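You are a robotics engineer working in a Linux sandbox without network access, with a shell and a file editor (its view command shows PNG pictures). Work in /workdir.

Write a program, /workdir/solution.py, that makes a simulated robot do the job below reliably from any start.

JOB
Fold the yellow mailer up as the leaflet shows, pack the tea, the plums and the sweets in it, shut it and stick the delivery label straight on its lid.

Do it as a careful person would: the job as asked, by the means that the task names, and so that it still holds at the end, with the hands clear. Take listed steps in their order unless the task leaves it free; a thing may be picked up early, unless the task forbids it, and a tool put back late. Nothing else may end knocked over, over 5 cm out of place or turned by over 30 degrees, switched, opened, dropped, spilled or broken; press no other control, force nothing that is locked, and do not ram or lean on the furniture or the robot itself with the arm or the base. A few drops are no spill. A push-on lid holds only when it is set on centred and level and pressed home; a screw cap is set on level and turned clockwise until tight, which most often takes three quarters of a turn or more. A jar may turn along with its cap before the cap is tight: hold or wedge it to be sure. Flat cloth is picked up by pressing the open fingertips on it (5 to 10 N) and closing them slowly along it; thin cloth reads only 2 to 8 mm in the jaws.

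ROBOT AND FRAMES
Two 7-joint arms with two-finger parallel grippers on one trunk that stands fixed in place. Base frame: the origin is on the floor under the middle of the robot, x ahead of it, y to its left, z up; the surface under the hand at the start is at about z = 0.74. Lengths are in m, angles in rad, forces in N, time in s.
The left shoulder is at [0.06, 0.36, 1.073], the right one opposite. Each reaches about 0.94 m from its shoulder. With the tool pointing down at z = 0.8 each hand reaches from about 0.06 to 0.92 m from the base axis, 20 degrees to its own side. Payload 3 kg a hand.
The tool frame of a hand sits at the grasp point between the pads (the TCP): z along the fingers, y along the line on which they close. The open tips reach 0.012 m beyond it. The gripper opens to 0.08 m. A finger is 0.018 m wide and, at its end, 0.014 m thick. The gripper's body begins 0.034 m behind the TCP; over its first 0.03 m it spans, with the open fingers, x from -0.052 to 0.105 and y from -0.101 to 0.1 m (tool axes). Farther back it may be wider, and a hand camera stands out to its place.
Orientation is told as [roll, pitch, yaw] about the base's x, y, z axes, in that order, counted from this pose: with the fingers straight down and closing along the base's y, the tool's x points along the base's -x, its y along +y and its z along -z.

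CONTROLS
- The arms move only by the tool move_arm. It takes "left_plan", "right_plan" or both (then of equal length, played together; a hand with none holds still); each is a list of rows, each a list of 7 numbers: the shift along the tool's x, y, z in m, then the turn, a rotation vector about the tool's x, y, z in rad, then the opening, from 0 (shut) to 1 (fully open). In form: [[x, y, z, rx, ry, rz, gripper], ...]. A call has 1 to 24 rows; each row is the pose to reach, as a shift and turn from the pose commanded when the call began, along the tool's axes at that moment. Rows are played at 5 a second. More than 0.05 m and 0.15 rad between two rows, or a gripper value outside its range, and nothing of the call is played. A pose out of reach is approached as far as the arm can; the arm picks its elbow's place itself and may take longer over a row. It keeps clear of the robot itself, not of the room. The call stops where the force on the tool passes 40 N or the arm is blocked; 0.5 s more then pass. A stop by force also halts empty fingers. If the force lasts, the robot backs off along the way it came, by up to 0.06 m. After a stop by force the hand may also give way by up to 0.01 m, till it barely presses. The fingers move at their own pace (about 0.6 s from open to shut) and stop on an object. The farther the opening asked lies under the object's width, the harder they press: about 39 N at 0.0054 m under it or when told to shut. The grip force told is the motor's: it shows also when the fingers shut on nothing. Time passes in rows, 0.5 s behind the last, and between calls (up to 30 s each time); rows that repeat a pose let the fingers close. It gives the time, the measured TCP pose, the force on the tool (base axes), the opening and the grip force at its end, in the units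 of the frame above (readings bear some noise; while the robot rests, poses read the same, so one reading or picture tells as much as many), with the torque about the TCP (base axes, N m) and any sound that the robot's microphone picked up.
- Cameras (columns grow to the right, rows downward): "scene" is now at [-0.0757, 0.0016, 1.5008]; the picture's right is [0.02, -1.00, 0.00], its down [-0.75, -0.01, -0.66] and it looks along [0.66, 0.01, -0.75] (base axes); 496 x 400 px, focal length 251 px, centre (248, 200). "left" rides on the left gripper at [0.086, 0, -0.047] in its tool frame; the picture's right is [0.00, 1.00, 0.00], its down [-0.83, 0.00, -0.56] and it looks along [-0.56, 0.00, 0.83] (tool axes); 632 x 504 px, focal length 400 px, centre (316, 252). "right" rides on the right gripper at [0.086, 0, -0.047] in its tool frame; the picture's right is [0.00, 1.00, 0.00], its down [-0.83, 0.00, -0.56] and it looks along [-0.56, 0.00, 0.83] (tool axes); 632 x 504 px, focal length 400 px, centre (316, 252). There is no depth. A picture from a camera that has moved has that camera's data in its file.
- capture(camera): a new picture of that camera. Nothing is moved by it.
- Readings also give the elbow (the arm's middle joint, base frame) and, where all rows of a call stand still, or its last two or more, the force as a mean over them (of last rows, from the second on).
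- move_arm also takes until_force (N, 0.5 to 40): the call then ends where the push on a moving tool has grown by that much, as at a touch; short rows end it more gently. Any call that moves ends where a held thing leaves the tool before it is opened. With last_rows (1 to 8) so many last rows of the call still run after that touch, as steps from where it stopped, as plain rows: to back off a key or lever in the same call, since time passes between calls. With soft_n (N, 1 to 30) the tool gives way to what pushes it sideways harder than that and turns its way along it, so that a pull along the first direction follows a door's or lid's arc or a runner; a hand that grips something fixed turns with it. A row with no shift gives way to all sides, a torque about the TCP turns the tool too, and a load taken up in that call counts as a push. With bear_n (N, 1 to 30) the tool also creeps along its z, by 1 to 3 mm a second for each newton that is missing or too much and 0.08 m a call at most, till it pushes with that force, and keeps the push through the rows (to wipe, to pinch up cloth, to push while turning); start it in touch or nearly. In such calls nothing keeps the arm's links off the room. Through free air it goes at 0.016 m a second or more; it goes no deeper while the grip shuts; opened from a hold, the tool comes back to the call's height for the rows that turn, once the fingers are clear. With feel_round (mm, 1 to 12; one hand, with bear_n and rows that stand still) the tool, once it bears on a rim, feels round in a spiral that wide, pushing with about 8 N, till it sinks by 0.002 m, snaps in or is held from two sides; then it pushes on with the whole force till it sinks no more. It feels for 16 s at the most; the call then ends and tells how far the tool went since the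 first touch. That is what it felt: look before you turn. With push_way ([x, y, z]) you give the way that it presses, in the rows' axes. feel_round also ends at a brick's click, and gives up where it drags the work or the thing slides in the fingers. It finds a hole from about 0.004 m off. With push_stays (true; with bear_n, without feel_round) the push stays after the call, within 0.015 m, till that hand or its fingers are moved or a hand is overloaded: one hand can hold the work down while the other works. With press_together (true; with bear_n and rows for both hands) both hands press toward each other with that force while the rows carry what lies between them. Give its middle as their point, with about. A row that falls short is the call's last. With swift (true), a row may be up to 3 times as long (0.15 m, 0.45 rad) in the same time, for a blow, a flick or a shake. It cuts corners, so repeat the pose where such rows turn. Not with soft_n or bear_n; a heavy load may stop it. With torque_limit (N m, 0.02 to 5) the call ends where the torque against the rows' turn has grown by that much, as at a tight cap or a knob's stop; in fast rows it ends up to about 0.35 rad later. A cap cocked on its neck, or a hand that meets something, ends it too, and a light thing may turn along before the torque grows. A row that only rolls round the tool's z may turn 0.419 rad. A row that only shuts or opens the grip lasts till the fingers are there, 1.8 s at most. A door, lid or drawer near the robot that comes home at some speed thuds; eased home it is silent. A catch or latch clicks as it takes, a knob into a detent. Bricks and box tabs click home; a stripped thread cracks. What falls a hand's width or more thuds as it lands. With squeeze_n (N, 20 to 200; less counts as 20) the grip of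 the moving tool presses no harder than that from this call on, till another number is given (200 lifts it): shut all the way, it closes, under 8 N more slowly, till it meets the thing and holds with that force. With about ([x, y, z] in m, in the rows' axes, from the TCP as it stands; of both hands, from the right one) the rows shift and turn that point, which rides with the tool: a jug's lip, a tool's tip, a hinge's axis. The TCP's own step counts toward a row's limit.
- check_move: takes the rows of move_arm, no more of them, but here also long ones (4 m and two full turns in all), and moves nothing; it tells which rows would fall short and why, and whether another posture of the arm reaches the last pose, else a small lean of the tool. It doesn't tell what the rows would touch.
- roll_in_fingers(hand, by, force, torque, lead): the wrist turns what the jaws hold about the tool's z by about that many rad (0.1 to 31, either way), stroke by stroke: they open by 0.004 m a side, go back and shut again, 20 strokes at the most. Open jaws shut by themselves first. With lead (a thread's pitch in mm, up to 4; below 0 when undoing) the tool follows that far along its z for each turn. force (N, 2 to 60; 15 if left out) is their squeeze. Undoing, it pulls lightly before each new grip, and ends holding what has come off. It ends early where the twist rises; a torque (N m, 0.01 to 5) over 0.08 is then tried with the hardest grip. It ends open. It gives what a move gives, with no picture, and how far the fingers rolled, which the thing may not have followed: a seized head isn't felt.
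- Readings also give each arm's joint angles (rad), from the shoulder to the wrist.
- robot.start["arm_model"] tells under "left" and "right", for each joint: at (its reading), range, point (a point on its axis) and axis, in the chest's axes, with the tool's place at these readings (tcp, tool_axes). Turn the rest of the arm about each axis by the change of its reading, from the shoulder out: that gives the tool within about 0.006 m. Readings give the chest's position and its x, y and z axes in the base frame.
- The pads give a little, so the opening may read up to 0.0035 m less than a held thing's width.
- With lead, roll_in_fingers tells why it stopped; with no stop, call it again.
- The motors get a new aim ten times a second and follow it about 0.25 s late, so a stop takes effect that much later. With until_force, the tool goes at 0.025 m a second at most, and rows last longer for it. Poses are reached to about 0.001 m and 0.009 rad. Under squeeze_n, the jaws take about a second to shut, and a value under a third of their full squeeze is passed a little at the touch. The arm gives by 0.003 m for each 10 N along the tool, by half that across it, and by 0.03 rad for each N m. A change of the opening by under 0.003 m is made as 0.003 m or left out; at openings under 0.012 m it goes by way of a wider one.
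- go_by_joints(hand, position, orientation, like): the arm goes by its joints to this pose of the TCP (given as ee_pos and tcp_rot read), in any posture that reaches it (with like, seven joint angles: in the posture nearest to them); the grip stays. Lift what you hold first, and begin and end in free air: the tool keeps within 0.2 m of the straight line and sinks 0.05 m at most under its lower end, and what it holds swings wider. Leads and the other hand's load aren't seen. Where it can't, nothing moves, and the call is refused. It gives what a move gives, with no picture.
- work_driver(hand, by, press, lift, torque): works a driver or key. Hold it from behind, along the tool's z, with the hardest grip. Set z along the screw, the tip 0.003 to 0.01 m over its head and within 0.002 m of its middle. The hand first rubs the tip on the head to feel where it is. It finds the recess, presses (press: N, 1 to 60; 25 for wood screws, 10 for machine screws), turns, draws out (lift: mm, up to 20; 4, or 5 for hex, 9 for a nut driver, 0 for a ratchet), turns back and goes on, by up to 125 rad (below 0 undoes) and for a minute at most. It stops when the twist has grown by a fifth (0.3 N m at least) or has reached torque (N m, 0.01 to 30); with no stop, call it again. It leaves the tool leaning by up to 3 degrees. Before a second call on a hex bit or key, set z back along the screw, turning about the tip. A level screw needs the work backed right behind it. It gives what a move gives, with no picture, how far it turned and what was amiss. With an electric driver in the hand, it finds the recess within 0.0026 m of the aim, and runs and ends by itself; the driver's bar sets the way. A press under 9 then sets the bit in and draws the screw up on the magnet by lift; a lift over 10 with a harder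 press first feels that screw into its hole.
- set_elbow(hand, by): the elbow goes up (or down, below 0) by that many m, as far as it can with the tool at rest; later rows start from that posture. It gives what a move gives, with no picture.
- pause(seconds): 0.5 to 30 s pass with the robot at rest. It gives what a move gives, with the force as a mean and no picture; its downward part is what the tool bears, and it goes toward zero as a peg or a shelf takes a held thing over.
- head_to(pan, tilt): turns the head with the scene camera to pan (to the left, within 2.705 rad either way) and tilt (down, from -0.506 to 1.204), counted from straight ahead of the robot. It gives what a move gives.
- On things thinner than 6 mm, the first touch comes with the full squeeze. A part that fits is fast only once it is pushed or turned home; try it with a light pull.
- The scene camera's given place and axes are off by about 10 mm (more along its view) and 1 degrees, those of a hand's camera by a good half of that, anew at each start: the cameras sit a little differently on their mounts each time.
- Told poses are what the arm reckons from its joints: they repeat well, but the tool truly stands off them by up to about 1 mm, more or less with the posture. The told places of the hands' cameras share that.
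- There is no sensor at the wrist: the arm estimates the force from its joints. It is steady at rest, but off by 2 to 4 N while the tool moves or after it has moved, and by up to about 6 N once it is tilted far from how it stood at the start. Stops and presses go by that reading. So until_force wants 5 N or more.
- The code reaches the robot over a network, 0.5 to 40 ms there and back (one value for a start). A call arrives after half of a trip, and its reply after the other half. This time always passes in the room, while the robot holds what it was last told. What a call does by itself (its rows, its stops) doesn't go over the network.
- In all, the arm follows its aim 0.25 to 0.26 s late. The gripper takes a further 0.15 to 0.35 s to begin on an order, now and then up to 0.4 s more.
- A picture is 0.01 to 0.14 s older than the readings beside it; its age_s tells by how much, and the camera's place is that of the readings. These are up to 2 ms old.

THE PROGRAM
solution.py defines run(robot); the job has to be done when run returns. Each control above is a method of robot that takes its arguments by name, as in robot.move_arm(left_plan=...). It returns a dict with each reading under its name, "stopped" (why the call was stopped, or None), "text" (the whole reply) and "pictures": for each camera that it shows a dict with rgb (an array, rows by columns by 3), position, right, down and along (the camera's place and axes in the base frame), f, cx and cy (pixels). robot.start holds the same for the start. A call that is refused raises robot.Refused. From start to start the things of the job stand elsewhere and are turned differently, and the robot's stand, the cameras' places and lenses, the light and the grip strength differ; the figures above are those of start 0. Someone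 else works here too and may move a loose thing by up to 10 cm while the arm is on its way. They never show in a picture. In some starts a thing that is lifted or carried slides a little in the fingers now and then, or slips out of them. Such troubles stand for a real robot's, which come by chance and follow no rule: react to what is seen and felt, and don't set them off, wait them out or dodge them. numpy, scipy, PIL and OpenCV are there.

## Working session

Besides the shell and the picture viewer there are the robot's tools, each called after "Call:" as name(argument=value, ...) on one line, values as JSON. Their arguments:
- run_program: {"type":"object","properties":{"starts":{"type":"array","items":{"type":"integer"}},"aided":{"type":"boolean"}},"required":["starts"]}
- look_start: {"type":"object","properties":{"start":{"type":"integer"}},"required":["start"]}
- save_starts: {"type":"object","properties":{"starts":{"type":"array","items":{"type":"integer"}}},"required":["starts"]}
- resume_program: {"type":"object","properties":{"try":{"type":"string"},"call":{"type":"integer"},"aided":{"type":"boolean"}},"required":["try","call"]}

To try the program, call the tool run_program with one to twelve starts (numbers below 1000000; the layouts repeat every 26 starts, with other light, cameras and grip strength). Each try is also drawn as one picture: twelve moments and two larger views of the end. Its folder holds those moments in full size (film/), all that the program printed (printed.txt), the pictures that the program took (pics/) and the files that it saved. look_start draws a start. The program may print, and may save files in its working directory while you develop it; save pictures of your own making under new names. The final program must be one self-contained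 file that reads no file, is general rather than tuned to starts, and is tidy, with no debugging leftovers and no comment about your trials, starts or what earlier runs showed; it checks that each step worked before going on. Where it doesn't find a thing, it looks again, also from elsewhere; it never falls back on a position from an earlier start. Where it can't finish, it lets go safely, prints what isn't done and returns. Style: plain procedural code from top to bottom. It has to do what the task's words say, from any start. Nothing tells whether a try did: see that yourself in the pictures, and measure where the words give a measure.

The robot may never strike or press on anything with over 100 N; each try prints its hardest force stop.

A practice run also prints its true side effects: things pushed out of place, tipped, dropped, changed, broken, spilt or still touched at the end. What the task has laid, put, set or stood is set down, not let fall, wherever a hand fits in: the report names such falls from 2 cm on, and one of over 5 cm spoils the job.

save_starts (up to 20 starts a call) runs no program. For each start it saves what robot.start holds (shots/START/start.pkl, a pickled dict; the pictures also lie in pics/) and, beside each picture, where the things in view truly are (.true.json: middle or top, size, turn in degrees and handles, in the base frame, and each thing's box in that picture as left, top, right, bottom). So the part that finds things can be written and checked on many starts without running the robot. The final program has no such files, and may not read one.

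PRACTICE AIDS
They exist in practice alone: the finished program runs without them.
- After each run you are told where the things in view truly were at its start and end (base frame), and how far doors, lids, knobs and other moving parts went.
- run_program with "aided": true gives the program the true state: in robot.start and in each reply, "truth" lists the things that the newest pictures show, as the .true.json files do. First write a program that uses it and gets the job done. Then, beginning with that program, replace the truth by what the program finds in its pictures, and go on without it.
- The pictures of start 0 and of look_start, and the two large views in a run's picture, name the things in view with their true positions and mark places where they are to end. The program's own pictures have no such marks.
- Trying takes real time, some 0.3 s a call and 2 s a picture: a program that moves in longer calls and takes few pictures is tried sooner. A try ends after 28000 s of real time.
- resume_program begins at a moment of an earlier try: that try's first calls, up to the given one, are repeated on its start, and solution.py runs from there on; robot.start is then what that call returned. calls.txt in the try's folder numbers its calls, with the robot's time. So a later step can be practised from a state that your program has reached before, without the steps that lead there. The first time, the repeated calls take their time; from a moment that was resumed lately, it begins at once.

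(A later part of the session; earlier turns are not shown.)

```bash
cd /workdir && ls && wc -l dev/src/*.py && cat dev/build.sh dev/logs.sh
```

```text
dev
m1.png
m2.png
pics
runs
shots
solution.py
start0
summ.py
  226 dev/src/a_core.py
   97 dev/src/b_model.py
  210 dev/src/c_see.py
  186 dev/src/d1_look.py
   95 dev/src/d2_plan.py
  412 dev/src/e_fold.py
  112 dev/src/f_pack.py
  132 dev/src/g_shut.py
  101 dev/src/h_label.py
   72 dev/src/i_job.py
   91 dev/src/z_dev.py
 1734 total
#!/bin/bash
# usage: build.sh runfile
cd /workdir/dev/src; cat [a-y]*_*.py z_dev.py "../$1" > /workdir/solution.py; python3 -c "import ast;ast.parse(open('/workdir/solution.py').read())"
#!/bin/bash
cd /workdir; n=$(ls runs | cut -d_ -f1 | sort -n | tail -1); for d in runs/${n}_*; do echo "== $d"; cut -c1-${W:-230} $d/log.txt | grep -Ev "${X:-^$}"; tail -4 $d/printed.txt | cut -c1-200; done
```

```bash
cd /workdir && cat dev/src/a_core.py dev/src/b_model.py
```

```text
"""Folds the yellow mailer, packs the three cartons in it, shuts it and labels it."""
import re

import cv2
import numpy as np
from scipy.spatial.transform import Rotation

DEG = np.pi / 180
TABLE = 0.74            # height of the table top
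TIP = 0.012             # the finger tips lie this far beyond the TCP
FULL = 0.08             # widest opening
UP = np.array([0.0, 0.0, 1.0])
TOOL_DOWN = np.diag([-1.0, 1.0, -1.0])
HAND = {1: 'right', -1: 'left'}     # a side is +1 (right) or -1 (left)

world = {}              # the robot, its last reading, the hands' aims and what is known of the scene


class Failed(Exception):
    """A step did not work."""


def check(condition, trouble):
    if not condition:
        raise Failed(trouble)


# ---------------------------------------------------------------- geometry

def vec(*values):
    return np.array(values, float)


def unit(v):
    return np.asarray(v, float) / np.linalg.norm(v)


def turned(rotvec):
    return cv2.Rodrigues(np.array(rotvec, float))[0]


def turn_of(matrix):
    return Rotation.from_matrix(matrix).as_rotvec()


def about_z(angle):
    return turned([0, 0, angle])


def way(degrees):
    return vec(np.cos(degrees * DEG), np.sin(degrees * DEG))


def wrap(angle, period=2 * np.pi):
    return (angle + period / 2) % period - period / 2


def tool_axes(camera, lean=(0, 0)):
    """Axes of a hand that points down with its camera toward the bearing `camera`,
    its wrist then leant by `lean` degrees toward x and y."""
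    x = vec(*way(camera), 0)
    upright = np.array([x, np.cross(-UP, x), -UP]).T
    return turned(vec(-lean[1], lean[0], 0) * DEG) @ upright


def placed(points, place):
    """Base coordinates of points that are given in the frame of a place (x, y, yaw) on the table."""
    return np.asarray(points, float) @ about_z(place[2]).T + vec(place[0], place[1], TABLE)


def in_base(point):
    return placed(point, world['mailer'])


def in_mailer(point):
    x, y, yaw = world['mailer']
    return about_z(-yaw) @ (np.asarray(point, float) - vec(x, y, TABLE))


def pose_at(side, point, axes, width, spot=(0, 0, TIP), place=None):
    """The pose (position, axes, opening) that puts `spot` of the tool on `point` of the mailer's frame, or that of `place`.
    All is given as for the right hand and is mirrored for the left."""
    place = world['mailer'] if place is None else place
    mirror = vec(side, 1, 1)
    position = (np.asarray(point, float) - axes @ np.asarray(spot, float)) * mirror
    axes = axes * mirror[:, None] * vec(1, side, 1)
    return placed(position, place), about_z(place[2]) @ axes, width


def spot_now(side, spot=(0, 0, TIP)):
    """Where `spot` of the tool stands in the mailer's frame, mirrored as in pose_at."""
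    position, axes, _ = measured(side)
    return in_mailer(position + axes @ (vec(*spot) * vec(1, side, 1))) * vec(side, 1, 1)


def shifted(pose, shift=(0, 0, 0), width=None):
    return pose[0] + np.asarray(shift, float), pose[1], pose[2] if width is None else width


# ---------------------------------------------------------------- motion

def reading(side, name):
    return world['reading'][HAND[side] + '_' + name]


def measured(side):
    axes = Rotation.from_euler('xyz', reading(side, 'tcp_rot')).as_matrix() @ TOOL_DOWN
    return np.array(reading(side, 'ee_pos')), axes, reading(side, 'opening')


def aim(side):
    return world['aim'][side]


def resync(side):
    """Takes the measured pose as the commanded one; true in free air and after a stop."""
    world['aim'][side] = measured(side)[:2] + (aim(side)[2],)


def split(start, path, step, turn, ease):
    """Cuts a path of poses into rows; with `ease` the last rows grow shorter."""
    rows = []
    for index, end in enumerate(path):
        shift, rotvec = end[0] - start[0], turn_of(end[1] @ start[1].T)
        count = max(np.linalg.norm(shift) / step, np.linalg.norm(rotvec) / turn)
        parts = list(np.arange(1, max(1, np.ceil(count - 1e-6)) + 1))
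        if ease and index == len(path) - 1 and np.linalg.norm(shift) / len(parts) > 0.012:
            parts[-1:] = [parts[-1] - 0.45, parts[-1] - 0.13, parts[-1]]
        for part in np.array(parts) / parts[-1]:
            rows.append((start[0] + shift * part, turned(rotvec * part) @ start[1], end[2]))
        start = end
    return rows


def plan_rows(start, rows):
    return [[float(v) for v in (*(start[1].T @ (position - start[0])), *turn_of(start[1].T @ axes),
                                np.clip(width / FULL, 0, 1))] for position, axes, width in rows]


def note_reply(reply):
    world['reading'] = reply
    world['heard'] += str(reply.get('heard') or '')


def move_both(paths, step=0.045, turn=0.14, ease=True, **options):
    """Moves the hands along their paths. Returns why they stopped, or None."""
    rows = {side: split(aim(side), path, step, turn, ease) for side, path in paths.items()}
    count = max(len(r) for r in rows.values())
    rows = {side: r + r[-1:] * (count - len(r)) for side, r in rows.items()}
    for side in paths:
        world['doing'][side] = 'moving'
    done = 0
    while done < count:
        batch = {side: r[done:done + 24] for side, r in rows.items()}
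        plans = {HAND[side] + '_plan': plan_rows(aim(side), r) for side, r in batch.items()}
        note_reply(world['robot'].move_arm(**plans, **options))
        stop = world['reading']['stopped']
        for side, r in batch.items():
            world['aim'][side] = r[-1]
        if stop:
            for side in paths:
                resync(side)
            row = re.search(r'row (\d+)', stop)
            if 'left the tool' not in stop or not row:
                return stop
            done += int(row.group(1))
            rest = {side: r[min(done, count - 1):] for side, r in rows.items()}
            return move_both(rest, step * 1.2, turn, False, **options)
        for side in paths:
            if np.linalg.norm(measured(side)[0] - aim(side)[0]) > 0.025:
                resync(side)
                return 'the %s hand fell short' % HAND[side]
        done += 24
    return None


def move(side, *path, **options):
    """Moves one hand along a path on which nothing should stop it."""
    stop = move_both({side: path}, **options)
    check(not stop, stop)


def feel(side, pose, force=6, step=0.0008):
    """Creeps toward a pose and tells whether the hand met something."""
    return move_both({side: [pose]}, step=step, ease=False, until_force=force) is not None


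def set_width(side, width, **options):
    move(side, shifted(aim(side), width=width), **options)


def wait(seconds):
    note_reply(world['robot'].pause(seconds=seconds))


def swing(side, pose, wrist=0.0):
    """Goes to a pose by the joints, with the forearm rolled by about `wrist`.
    The right elbow stays up; the left one goes out, which leaves more room between the arms."""
    orientation = Rotation.from_matrix(pose[1] @ TOOL_DOWN).as_euler('xyz')
    like = [0, 0, 0, 2.4, wrist, 0.6, -1.5 - 0.8 * wrist] if side > 0 else [1.5, -1.1, -1.2, 2.6, -1.0, 1.3, -0.6]
    world['doing'][side] = 'moving'
    try:
        note_reply(world['robot'].go_by_joints(hand=HAND[side], position=pose[0].tolist(), orientation=orientation.tolist(), like=like))
    except world['robot'].Refused as refusal:
        raise Failed(str(refusal))
    resync(side)
    check(not world['reading']['stopped'], world['reading']['stopped'])


def bear_down(side, force, doing='pressing'):
    """Presses straight down and keeps the push while the other hand works."""
    push = [float(v) for v in aim(side)[1].T @ -UP]
    stop = move_both({side: [aim(side)] * 8}, bear_n=force, push_way=push, push_stays=True)
    resync(side)
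    check(not stop, stop)
    world['doing'][side] = doing


def draw_back(side):
    """Takes a hand off what it touches and back along its fingers."""
    resync(side)
    lifted = shifted(aim(side), UP * 0.011)
    move_both({side: [lifted, shifted(lifted, -0.02 * lifted[1][:, 2])]}, step=0.011, ease=False)
    resync(side)


# ---------------------------------------------------------------- the things
# The mailer's frame: origin under the middle of its base, x along its length to the right, y toward the lid.
# A panel is (parent, a point on its crease, the way it extends, outline on the flat blank).

HALF_CARD = 0.0015
CARTONS = {'tea': (0.044, 0.078, 0.024), 'plums': (0.040, 0.072, 0.022), 'sweets': (0.040, 0.064, 0.018)}
LABEL = (0.06, 0.08, 0.0005)
FEEDER = (0.12, 0.118, 0.075)
FEEDER_BEHIND = 0.043   # from the middle of the label to that of its feeder
LID_TOP = 0.063


def strip(half_width, y0, y1):
    return [(-half_width, y0), (half_width, y0), (half_width, y1), (-half_width, y1)]


def mailer_panels():
    corner = [(0.0605 + 0.022 * np.cos(a), 0.263 + 0.022 * np.sin(a)) for a in np.linspace(0, np.pi / 2, 4)]
    tuck = [(0.0825, 0.230)] + corner
    ear = [(0.095, 0.061), (0.144, 0.061), (0.1475, 0.065), (0.1475, 0.1005), (0.1235, 0.1145), (0.095, 0.1165)]
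    wing = [(0.0875, 0.121), (0.0985, 0.123), (0.1095, 0.130), (0.1215, 0.143), (0.139, 0.169),
            (0.139, 0.206), (0.0875, 0.224)]
    panels = {
        'base': (None, (0, 0), (0, 0), strip(0.098, -0.058, 0.058)),
        'front': ('base', (0, -0.058), (0, -1), strip(0.095, -0.119, -0.058)),
        'back': ('base', (0, 0.058), (0, 1), strip(0.095, 0.058, 0.118)),
        'lid': ('back', (0, 0.118), (0, 1), strip(0.0875, 0.118, 0.230)),
        'tuck': ('lid', (0, 0.230), (0, 1), tuck + [(-x, y) for x, y in tuck[::-1]]),
    }
    for side in HAND:
        for name, parent, crease, outline in [
                ('front ear', 'front', 0.095, [(x, -y) for x, y in ear]),
                ('back ear', 'back', 0.095, ear),
                ('wing', 'lid', 0.0875, wing),
                ('outer', 'base', 0.098, [(0.098, -0.059), (0.159, -0.059), (0.159, 0.059), (0.098, 0.059)]),
                ('top', ('outer', side), 0.159, [(0.159, -0.057), (0.166, -0.055), (0.166, 0.055), (0.159, 0.057)]),
                ('inner', ('top', side), 0.166, [(0.166, -0.055), (0.2245, -0.052), (0.2245, 0.052), (0.166, 0.055)])]:
            panels[name, side] = (parent, (side * crease, 0), (side, 0), [(side * x, y) for x, y in outline])
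    return panels


PANELS = mailer_panels()


def prism(outline, low, high):
    """The corners of a solid with this outline."""
    return np.array([(x, y, z) for z in (low, high) for x, y in outline])


CARD = {name: prism(panel[3], 0, 2 * HALF_CARD) for name, panel in PANELS.items()}


def panel_places(angles):
    """For each panel the turn and shift that take it from the flat blank to its folded place.
    By the angle 'rock' the whole mailer has tipped back about its back crease."""
    def about(crease, outward, angle):
        fold = turned(vec(outward[1], -outward[0], 0) * angle * DEG)
        hinge = vec(*crease, HALF_CARD)
        return fold, hinge - fold @ hinge

    places = {'base': about((0, 0.058), (0, -1), angles.get('rock', 0))}
    for name, (parent, crease, outward, _) in PANELS.items():
        if parent:
            (axes, shift), (fold, offset) = places[parent], about(crease, outward, angles.get(name, 0))
            places[name] = axes @ fold, shift + axes @ offset
    return places


def place_of(values):
    return vec(values['x'], values['y'], values['yaw'] * DEG)


def values_of(place):
    return {'x': place[0], 'y': place[1], 'yaw': place[2] / DEG}


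def mailer_solids(values):
    return [placed(CARD[name] @ axes.T + shift, place_of(values)) for name, (axes, shift) in panel_places(values).items()]


def block(size, low=0.0, y=0.0):
    return prism(strip(size[0] / 2, y - size[1] / 2, y + size[1] / 2), low, low + size[2])


def finger_solids(side):
    position, axes, width = measured(side)
    finger = np.vstack([prism(strip(0.011, -0.005, 0.016), -0.008, 0.014), prism(strip(0.013, 0, 0.03), -0.04, -0.02)])
    return [position + ((finger + vec(0, width / 2, 0)) * vec(1, sign, 1)) @ axes.T for sign in (1, -1)]


def arm_solids(side):
    """Rough solids round the hand, its camera, the wrist and the forearm."""
    position, axes, _ = measured(side)
    parts = [block((0.075, 0.21, 0.085), -0.115), block((0.11, 0.11, 0.2), -0.31), block((0.17, 0.04, 0.07), -0.1) + vec(0.025, 0, 0)]
    cube = block((0.15, 0.15, 0.15), -0.075)
    forearm = np.vstack([cube + position - 0.26 * axes[:, 2], cube + reading(side, 'elbow')])
    return [position + part @ axes.T for part in parts] + [forearm]
```

```bash
cd /workdir && cat dev/src/c_see.py dev/src/d1_look.py
```

```text
# ---------------------------------------------------------------- seeing
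# A thing is a list of convex solids. Its place and its angles are found by fitting their outline to a colour map.

HUES = {'mailer': (32, 64, 0.62), 'sweets': (8, 33, 0.6), 'tea': (125, 190, 0.5), 'plums': (275, 345, 0.42)}
CAMERAS = ('scene', 'left', 'right')


def project(view, points, mount=None):
    """Pixels and depths of points. `mount` is how far the camera sits off its told place and axes."""
    mount = world['mounts'][view['camera']] if mount is None else mount
    local = ((points - view['position']) @ view['axes'] - mount[:3]) @ turned(mount[3:])
    depth = np.maximum(local[..., 2], 0.005)
    return view['centre'] + view['f'] * local[..., :2] / depth[..., None], depth


def on_plane(view, pixels, height=0.0):
    """Where the rays of pixels meet the level plane at `height` over the table."""
    mount = world['mounts'][view['camera']]
    rays = np.concatenate([(pixels - view['centre']) / view['f'], np.ones_like(pixels[..., :1])], -1)
    rays = rays @ (view['axes'] @ turned(mount[3:])).T
    eye = view['position'] + view['axes'] @ mount[:3]
    return eye + rays * (TABLE + height - eye[2]) / np.minimum(rays[..., 2:], -0.01)


def sample(image, pixels):
    pixels = np.asarray(pixels, np.float32)
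    return cv2.remap(image, pixels[..., 0], pixels[..., 1], cv2.INTER_LINEAR, borderMode=cv2.BORDER_REPLICATE)


def painted(view, solids, shrink=1):
    """The pixels that the solids cover, in a picture `shrink` times smaller."""
    mask = np.zeros([n // shrink for n in view['value'].shape], np.uint8)
    for solid in solids:
        pixels, depth = project(view, solid)
        if depth.min() > 0.01:
            cv2.fillConvexPoly(mask, cv2.convexHull((((pixels + 0.5) / shrink - 0.5) * 8).astype(np.int32)), 1, shift=3)
    return mask > 0


def pixel_grid(view):
    rows, columns = view['value'].shape
    return np.dstack(np.meshgrid(np.arange(columns), np.arange(rows))).astype(float)


def make_view(camera, picture, arms):
    """A picture balanced on the grey of the table, with the pixels that show the table and those that an arm hides."""
    rgb = picture['rgb'].astype(np.float32)
    view = {'camera': camera, 'position': np.array(picture['position']), 'f': picture['f'],
            'axes': np.array([picture['right'], picture['down'], picture['along']]).T,
            'centre': vec(picture['cx'], picture['cy']) - 0.5, 'value': rgb.max(2)}
    view['hidden'] = painted(view, arms)
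    ground = on_plane(view, pixel_grid(view))
    view['table'] = (abs(ground[..., 0] - world['edge'] - 0.25) < 0.25) & (abs(ground[..., 1]) < 0.57)
    seen = cv2.blur(rgb, (5, 5))[view['table'] & ~view['hidden']]
    seen = (seen if len(seen) > 2000 else rgb.reshape(-1, 3))[::7]
    blue = seen[:, 2] / (seen.sum(1) + 1)
    grey = np.median(seen[blue > np.percentile(blue, 90) - 0.05], 0)
    hsv = cv2.cvtColor(cv2.GaussianBlur(rgb * (grey.mean() / grey), (0, 0), 0.6), cv2.COLOR_RGB2HSV)
    view.update(hue=hsv[..., 0], saturation=hsv[..., 1] * hsv[..., 2] / (hsv[..., 2] + 8), value=hsv[..., 2] / grey.mean())
    return view


def take_view(camera):
    picture = world['robot'].capture(camera=camera)['pictures'][camera]
    arms = [solid for side in HAND for solid in finger_solids(side) + arm_solids(side) * (HAND[side] != camera)]
    return make_view(camera, picture, arms)


def colour_map(view, name):
    """About 1 where the picture has the colour of that thing, 0 on the table."""
    low, high, saturation = HUES[name]
    return (view['saturation'] / saturation * ((view['hue'] > low) & (view['hue'] < high))).astype(np.float32)


def outline_samples(view, solids, mount):
    """Points along the common outline of the solids: the two corners each lies between, its part of the way, its normal."""
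    corners = np.vstack(solids)
    pixels, depth = project(view, corners, mount)
    hulls, pairs, parts = [], [], []
    for first, solid in zip(np.cumsum([0] + [len(s) for s in solids]), solids):
        if depth[first:first + len(solid)].min() < 0.02:
            continue
        hull = first + cv2.convexHull(pixels[first:first + len(solid)].astype(np.float32), returnPoints=False).ravel()
        hulls.append(hull)
        for a, b in zip(hull, np.roll(hull, -1)):
            count = int(np.linalg.norm(corners[a] - corners[b]) / 0.005) * (np.linalg.norm(pixels[a] - pixels[b]) > 2)
            pairs += [(a, b)] * count
            parts += list((np.arange(count) + 0.5) / max(count, 1))
    pairs, parts = np.array(pairs, int).reshape(-1, 2), np.array(parts)[:, None]

    def normals_of(a, b):
        along = pixels[b] - pixels[a]
        return along[:, ::-1] * vec(1, -1) / (np.linalg.norm(along, axis=1, keepdims=True) + 1e-9)

    normals = normals_of(*pairs.T)
    spots = project(view, corners[pairs[:, 0]] * (1 - parts) + corners[pairs[:, 1]] * parts, mount)[0]
    keep = ((spots > 4) & (spots < vec(*view['value'].shape[::-1]) - 5)).all(1)
    for hull in hulls:
        sides = normals_of(hull, np.roll(hull, -1))
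        for out in (0.3, 3.5):
            keep &= ((spots + out * normals) @ sides.T - (pixels[hull] * sides).sum(1)).max(1) > 0
    keep[keep] = ~view['hidden'][spots[keep, 1].astype(int), spots[keep, 0].astype(int)]
    return pairs[keep], parts[keep], normals[keep]


def find_edges(colour, spots, normals, reach):
    """How far out along each normal, within `reach` pixels, the colour ends; NaN where it doesn't."""
    taps = np.linspace(-1, 1, 33) * reach[:, None]
    profile = sample(colour, spots[:, None] + taps[..., None] * normals[:, None])
    high, low = profile.max(1, keepdims=True), profile.min(1, keepdims=True)
    profile = profile - (np.minimum(high, 1.2) + low) / 2
    ends = (profile[:, :-1] > 0) & (profile[:, 1:] <= 0) & (high - low > 0.45)
    crossing = taps[:, :-1] + np.diff(taps) * profile[:, :-1] / np.maximum(-np.diff(profile), 1e-6)
    crossing = np.where(ends, crossing, np.inf)
    best = crossing[np.arange(len(spots)), abs(crossing).argmin(1)]
    return np.where(np.isfinite(best), best, np.nan)


def fit_outline(views, colours, build, guess, spread, reaches=(0.012, 0.007, 0.004, 0.003, 0.003)):
    """Refines the values named in `spread`, which tells how far each may be off its guess.
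    Returns the values and, for each view, how many points of the outline were in sight and how many of them fit."""
    names, prior = list(spread), np.array(list(spread.values()))

    def values_at(change):
        return {**guess, **{name: guess.get(name, 0) + step for name, step in zip(names, change * prior)}}

    def mount_of(values, view):
        return world['mounts'][view['camera']] + [values.get((view['camera'], i), 0) for i in range(6)]

    def spots_of(values, samples):
        corners = np.vstack(build(values))
        return [project(view, corners[pairs[:, 0]] * (1 - parts) + corners[pairs[:, 1]] * parts, mount_of(values, view))
                for view, (pairs, parts, _) in zip(views, samples)]

    def outward(values, samples):
        return np.concatenate([(spots * s[2]).sum(1) for (spots, _), s in zip(spots_of(values, samples), samples)])

    change, counts = np.zeros(len(names)), []
    for reach in reaches:
        values = values_at(change)
        samples = [outline_samples(view, build(values), mount_of(values, view)) for view in views]
        gaps, noise = [], []
        for view, colour, (spots, depth), (_, _, normals) in zip(views, colours, spots_of(values, samples), samples):
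            gaps.append(find_edges(colour, spots, normals, reach * view['f'] / depth + 2) if len(spots) else depth)
            noise.append(np.hypot(0.5, 0.0006 * view['f'] / depth))
        counts = [(len(g), int((abs(g) < 2.5 * n).sum())) for g, n in zip(gaps, noise)]
        gaps, noise = np.concatenate(gaps), np.concatenate(noise)
        found, now = np.isfinite(gaps), outward(values, samples)
        slopes = np.array([outward(values_at(change + 0.01 * step), samples) - now for step in np.eye(len(names))]).T / 0.01
        slopes, gaps = (slopes / noise[:, None])[found], (gaps / noise)[found]
        step = np.zeros(len(names))
        for _ in range(6):
            weighted = slopes.T * 0.3 / (1 + ((gaps - slopes @ step) / (reach * 400)) ** 2)
            step = np.linalg.solve(weighted @ slopes + np.eye(len(names)), weighted @ gaps - change)
        change += step
    return values_at(change), np.array(counts)


def area_score(views, colours, build, centre):
    """Makes a function that tells how much of the colour, in square cm, a thing covers, less how much of other colours."""
    gains = []
    for view, colour in zip(views, colours):
        shrink = 2 if view['camera'] == 'scene' else 4
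        gain = np.where(colour > 0.5, np.where(view['table'], 1, 0.3 * (view['saturation'] < 0.85)), -1) * ~view['hidden']
        gain = cv2.resize(gain.astype(np.float32), [n // shrink for n in gain.shape[::-1]], interpolation=cv2.INTER_AREA)
        gains.append((view, shrink, gain * (100 * shrink * np.linalg.norm(view['position'] - centre) / view['f']) ** 2))

    def score(values):
        solids = build(values)
        return sum(gain[painted(view, solids, shrink)].sum() for view, shrink, gain in gains)

    return score


def climb(score, values, steps, rounds=3):
    """Changes one value at a time for as long as the score grows, in ever smaller steps."""
    best = score(values)
    for scale in 0.5 ** np.arange(rounds):
        for _ in range(12):
            before = best
            for name, step in steps.items():
                for sign in (1, -1):
                    trial = {**values, name: values[name] + sign * step * scale}
                    gain = score(trial)
                    if gain > best + 0.2:
                        values, best = trial, gain
                        break
            if best == before:
                break
    return values, best


def opened(mask, size):
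    """The mask without its parts that are thinner than `size` pixels."""
    return cv2.morphologyEx(mask.astype(np.uint8), cv2.MORPH_OPEN, np.ones((size, size)))


def blobs(mask, least):
    """The pixels of the mask's blobs of at least that size, the largest first."""
    count, labels, stats, _ = cv2.connectedComponentsWithStats(mask.astype(np.uint8))
    order = [i for i in 1 + np.argsort(-stats[1:, cv2.CC_STAT_AREA]) if stats[i, cv2.CC_STAT_AREA] >= least]
    return [np.argwhere(labels == i)[:, ::-1].astype(float) for i in order[:10]]


def from_above(view, image, xs, ys):
    """The picture laid out on the table, with x down its rows and y along its columns."""
    x, y = np.meshgrid(xs, ys, indexing='ij')
    return sample(image.astype(np.float32), project(view, np.dstack([x, y, np.full_like(x, TABLE)]))[0])


# ---------------------------------------------------------------- looking

def view_pose(side, tip=(0.24, -0.05, 0.25), camera=0, lean=(8, 0), place=None):
    """A pose beside the mailer, clear of its lid, from which the hand's camera sees it."""
    x, y, yaw = world['mailer'] if place is None else place
    square = -90 * DEG + np.clip(wrap(yaw + 90 * DEG), -0.4, 0.4)
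    return pose_at(side, tip, tool_axes(camera, lean), FULL, place=vec(np.clip(x, 0.47, world['edge'] + 0.28), y, square))


def park(side, place=None):
    """Takes a hand up and out to its view pose."""
    if world['doing'][side] == 'parked':
        return
    if world['doing'][side] != 'moving':
        draw_back(side)
    position, axes, width = aim(side)
    clear = position + UP * max(0, TABLE + 0.13 - position[2])
    beside = view_pose(side, (0.2 - 0.07 * axes[2, 2], -0.05, 0.2), place=place)[0]
    move_both({side: [(clear, axes, width), (beside, axes, FULL)]})
    swing(side, view_pose(side, place=place))
    world['doing'][side] = 'parked'


def park_both():
    for side in sorted(HAND, key=lambda side: world['doing'][side] != 'moving'):
        park(side)


def parked_views():
    return [take_view('scene')] + [take_view(HAND[side]) for side in HAND if world['doing'][side] == 'parked']


def look(*panels):
    """Measures where the mailer stands and how far the named panels are folded."""
    views = parked_views()
    values, fit = measure_mailer(views, {**world['folds'], **values_of(world['mailer'])}, panels)
    values = dev_look(views, panels, values, fit)
    world['mailer'] = place_of(values)
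    world['folds'].update({name: values[name] for name in world['folds']})


def measure_mailer(views, guess, panels):
    colours = [colour_map(view, 'mailer') for view in views]
    score = area_score(views, colours, mailer_solids, in_base((0, 0, 0)))
    for name in panels:
        guess[name] = max(range(0, 131, 6), key=lambda angle: score({**guess, name: angle}))
    guess = climb(score, guess, {'x': 0.008, 'y': 0.008, 'yaw': 3, **dict.fromkeys(panels, 6)})[0]
    spread = {'x': 0.01, 'y': 0.01, 'yaw': 3, **{name: 3 for name, angle in world['folds'].items() if angle > 5}, **dict.fromkeys(panels, 8)}
    values, counts = fit_outline(views, colours, mailer_solids, guess, spread)
    return values, counts[:, 1].sum() / max(counts[:, 0].sum(), 1)


def find_table_edge(view):
    """The x at which the grey of the table top begins."""
    xs = np.arange(0.1, 0.7, 0.002)
    colour = np.percentile(from_above(view, view['saturation'], xs, np.arange(-0.45, 0.45, 0.01)), 30, axis=1)
    step = 10 + np.argmax([colour[i - 8:i].mean() - colour[i:i + 8].mean() - colour[i:i + 60].mean() for i in range(10, 220)])
    part = colour[step - 5:step + 7]
    top = part.argmax()
    return np.interp(-(part[top] + part[-1]) / 2, -np.minimum.accumulate(part[top:]), xs[step - 5 + top:step + 7])


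def find_blank(view):
    """Searches the scene picture for the flat blank."""
    colour = colour_map(view, 'mailer')
    spots = blobs(opened((colour > 0.5) & view['table'], 3), 300)
    check(spots, 'the mailer was not seen')
    middle = on_plane(view, spots[0]).mean(0)
    score = area_score([view], [colour], mailer_solids, middle)
    trials = [values_of(vec(*middle[:2] - 0.06 * way(yaw + 90), yaw * DEG)) for yaw in range(0, 360, 15)]
    trials = [climb(score, trial, {'x': 0.02, 'y': 0.02, 'yaw': 6}) for trial in sorted(trials, key=score)[-4:]]
    return max(trials, key=lambda trial: trial[1])[0]


def map_table(view):
    """Finds the bare parts of the table top, the foot of the leaflet and roughly the label on its feeder."""
    xs, ys = np.arange(0, 0.7, 0.005) + world['edge'], np.arange(-0.75, 0.75, 0.005)
    x, y = np.meshgrid(xs, ys, indexing='ij')
    value, saturation, hidden = (from_above(view, view[name], xs, ys) for name in ('value', 'saturation', 'hidden'))
    grey, light = (saturation < 0.25) & (hidden < 0.5), np.log(value + 0.01)
    terms = np.dstack([np.ones_like(x), x, y, x * y, y * y])
    bare = grey & (x < xs[84]) & (abs(y) < 0.55) & (abs(light) < 0.5)
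    for limit in (0.25, 0.15, 0.1, 0.07):
        excess = light - terms @ np.linalg.lstsq(terms[bare], light[bare], rcond=None)[0]
        bare &= abs(excess) < limit

    def points_of(cells):
        return np.c_[xs[cells[:, 1].astype(int)], ys[cells[:, 0].astype(int)]]

    roomy = cv2.erode((grey & (abs(excess) < 0.25)).astype(np.uint8), np.ones((21, 21)), borderValue=0) > 0
    world['bare'] = np.c_[x[roomy], y[roomy]][::7]
    leaflet = blobs(opened(grey & (excess > 0.15) & (x > xs[70]) & (abs(y) < 0.5), 2), 200)
    feeder = blobs(opened((excess < -0.45) & (saturation < 0.5) & (hidden < 0.5) & (abs(y) < 0.68) & (x > xs[6]) & (x < xs[124]), 5), 150)
    check(leaflet and feeder, 'the leaflet or the label feeder was not seen')
    foot = points_of(leaflet[0])
    world['leaflet'] = np.array([(foot[foot[:, 1] == column, 0].min(), column) for column in np.unique(foot[:, 1])])
    middle = points_of(feeder[0]).mean(0)
    world['label'] = vec(*on_plane(view, project(view, vec(*middle, TABLE))[0], FEEDER[2] * 0.7)[:2] - vec(0.02, 0), -90 * DEG)


def survey():
    """Finds the table and the things on it, and learns from views of the flat blank how the cameras sit on their mounts."""
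    note_reply(world['robot'].head_to(pan=0.0, tilt=0.85))
    move_both({side: [(vec(0.45, -0.3 * side, TABLE + 0.42), tool_axes(-90 * side), FULL)] for side in HAND})
    world['edge'] = find_table_edge(take_view('scene'))
    views = [take_view(camera) for camera in CAMERAS]
    guess = find_blank(views[0])
    world['mailer'] = place_of(guess)
    for stand in [((0.19, -0.10, 0.27), -80, (22, -5)), ((0.2, 0.02, 0.21), 35, (10, 0)), ()]:
        stop = move_both({side: [view_pose(side, *stand)] for side in HAND})
        check(not stop, stop)
        views += [take_view(HAND[side]) for side in HAND]
    world['doing'] = dict.fromkeys(HAND, 'parked')
    colours = [colour_map(view, 'mailer') for view in views]
    guess = climb(area_score(views[1:], colours[1:], mailer_solids, in_base((0, 0, 0))), guess, {'x': 0.01, 'y': 0.01, 'yaw': 2})[0]
    spread = {'x': 0.02, 'y': 0.02, 'yaw': 3, **{(camera, i): 0.015 for camera in CAMERAS for i in range(6)}}
    values, counts = fit_outline(views, colours, mailer_solids, guess, spread, (0.025, 0.02, 0.012, 0.007, 0.004, 0.003, 0.003))
    log('survey', counts.tolist(), [np.round([values[c, i] * 1000 for i in range(6)], 1) for c in CAMERAS])
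    check((counts[:, 1] > 0.6 * counts[:, 0]).all(), 'the views of the blank do not agree')
    for camera in CAMERAS:
        world['mounts'][camera] += [values[camera, i] for i in range(6)]
    world['mailer'], world['edge'] = place_of(values), find_table_edge(views[0])
    map_table(views[0])
    for name in CARTONS:
        world['cartons'][name] = find_carton(name, views[:1])
    find_label()
    park(1)
    dev_survey()


def carton_solids(name):
    return lambda values: [placed(block(CARTONS[name]), place_of(values))]


def find_carton(name, views):
    """The place of a carton, by the view in which it shows largest."""
    found = []
    for view in views:
        patches = cv2.morphologyEx((colour_map(view, name) > 0.55).astype(np.uint8), cv2.MORPH_CLOSE, np.ones((3, 3)))
        for pixels in blobs(opened(patches & ~view['hidden'], 2 if view['camera'] == 'scene' else 7), 25):
            hull = cv2.convexHull(pixels.astype(np.int32))
            outline = on_plane(view, hull[:, 0].astype(float), 0.015)[:, :2].astype(np.float32)
            (x, y), size, _ = cv2.minAreaRect(outline)
            if 0.02 < min(size) < 0.09 and 0.045 < max(size) < 0.125 and 0 < x - world['edge'] < 0.6 and abs(y) < 0.66:
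                found.append((len(pixels), view, hull, x, y))
    check(found, 'the %s was not seen' % name)
    _, view, hull, x, y = max(found, key=lambda entry: entry[0])
    colour = cv2.fillConvexPoly(np.zeros_like(view['value']), hull, 1)
    score = area_score([{**view, 'table': True}], [colour], carton_solids(name), vec(x, y, TABLE))
    guess = max(({'x': x, 'y': y, 'yaw': yaw} for yaw in range(0, 180, 10)), key=score)
    guess = climb(score, guess, {'x': 0.004, 'y': 0.004, 'yaw': 5})[0]
    return place_of(fit_outline([view], [cv2.blur(colour, (3, 3))], carton_solids(name), guess, {'x': 0.005, 'y': 0.005, 'yaw': 8})[0])


def label_solids(height):
    return lambda values: [placed(block(LABEL, height), place_of(values))]


def find_label():
    """The right hand looks at the label on its feeder; the label's y points from its free end toward the feeder."""
    for _ in range(3):
        x, y, _ = world['label']
        move(1, (vec(x - 0.03, y, TABLE + 0.22), tool_axes(180), FULL))
        view = take_view('right')
        ground = on_plane(view, pixel_grid(view), FEEDER[2])[..., :2]
        near = (np.linalg.norm(ground - (x, y), axis=2) < 0.13) & ~view['hidden']
        dark = blobs(opened(near & (view['value'] < 0.65) & (view['saturation'] < 0.5), 7), 3000)
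        if not dark:
            continue
        feeder = cv2.fillConvexPoly(np.zeros_like(view['value']), cv2.convexHull(np.vstack(dark).astype(np.int32)), 1) > 0
        white = np.percentile(view['value'][feeder], 93)
        colour = np.clip((view['value'] / white - 0.6) / 0.4, 0, 1).astype(np.float32)
        paper = cv2.morphologyEx(((colour > 0.55) & feeder).astype(np.uint8), cv2.MORPH_CLOSE, np.ones((11, 11)))
        for pixels in blobs(opened(paper, 25), 3000)[:1]:
            middle, size, angle = cv2.minAreaRect(on_plane(view, pixels, FEEDER[2])[:, :2].astype(np.float32))
            yaw = angle + 90 * (size[0] > size[1])
            yaw += 180 * ((on_plane(view, np.vstack(dark), FEEDER[2])[:, :2].mean(0) - middle) @ way(yaw + 90) < 0)
            values, counts = fit_outline([view], [colour], label_solids(FEEDER[2]), {'x': middle[0], 'y': middle[1], 'yaw': wrap(yaw, 360)},
                                         {'x': 0.005, 'y': 0.005, 'yaw': 5}, (0.004, 0.003, 0.002))
            world['label'] = place_of(values)
            log('label', world['label'], size, counts.tolist(), white)
            if counts[0, 1] > 30 and np.linalg.norm(world['label'][:2] - (x, y)) < 0.05:
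                return
    raise Failed('the label was not seen')
```

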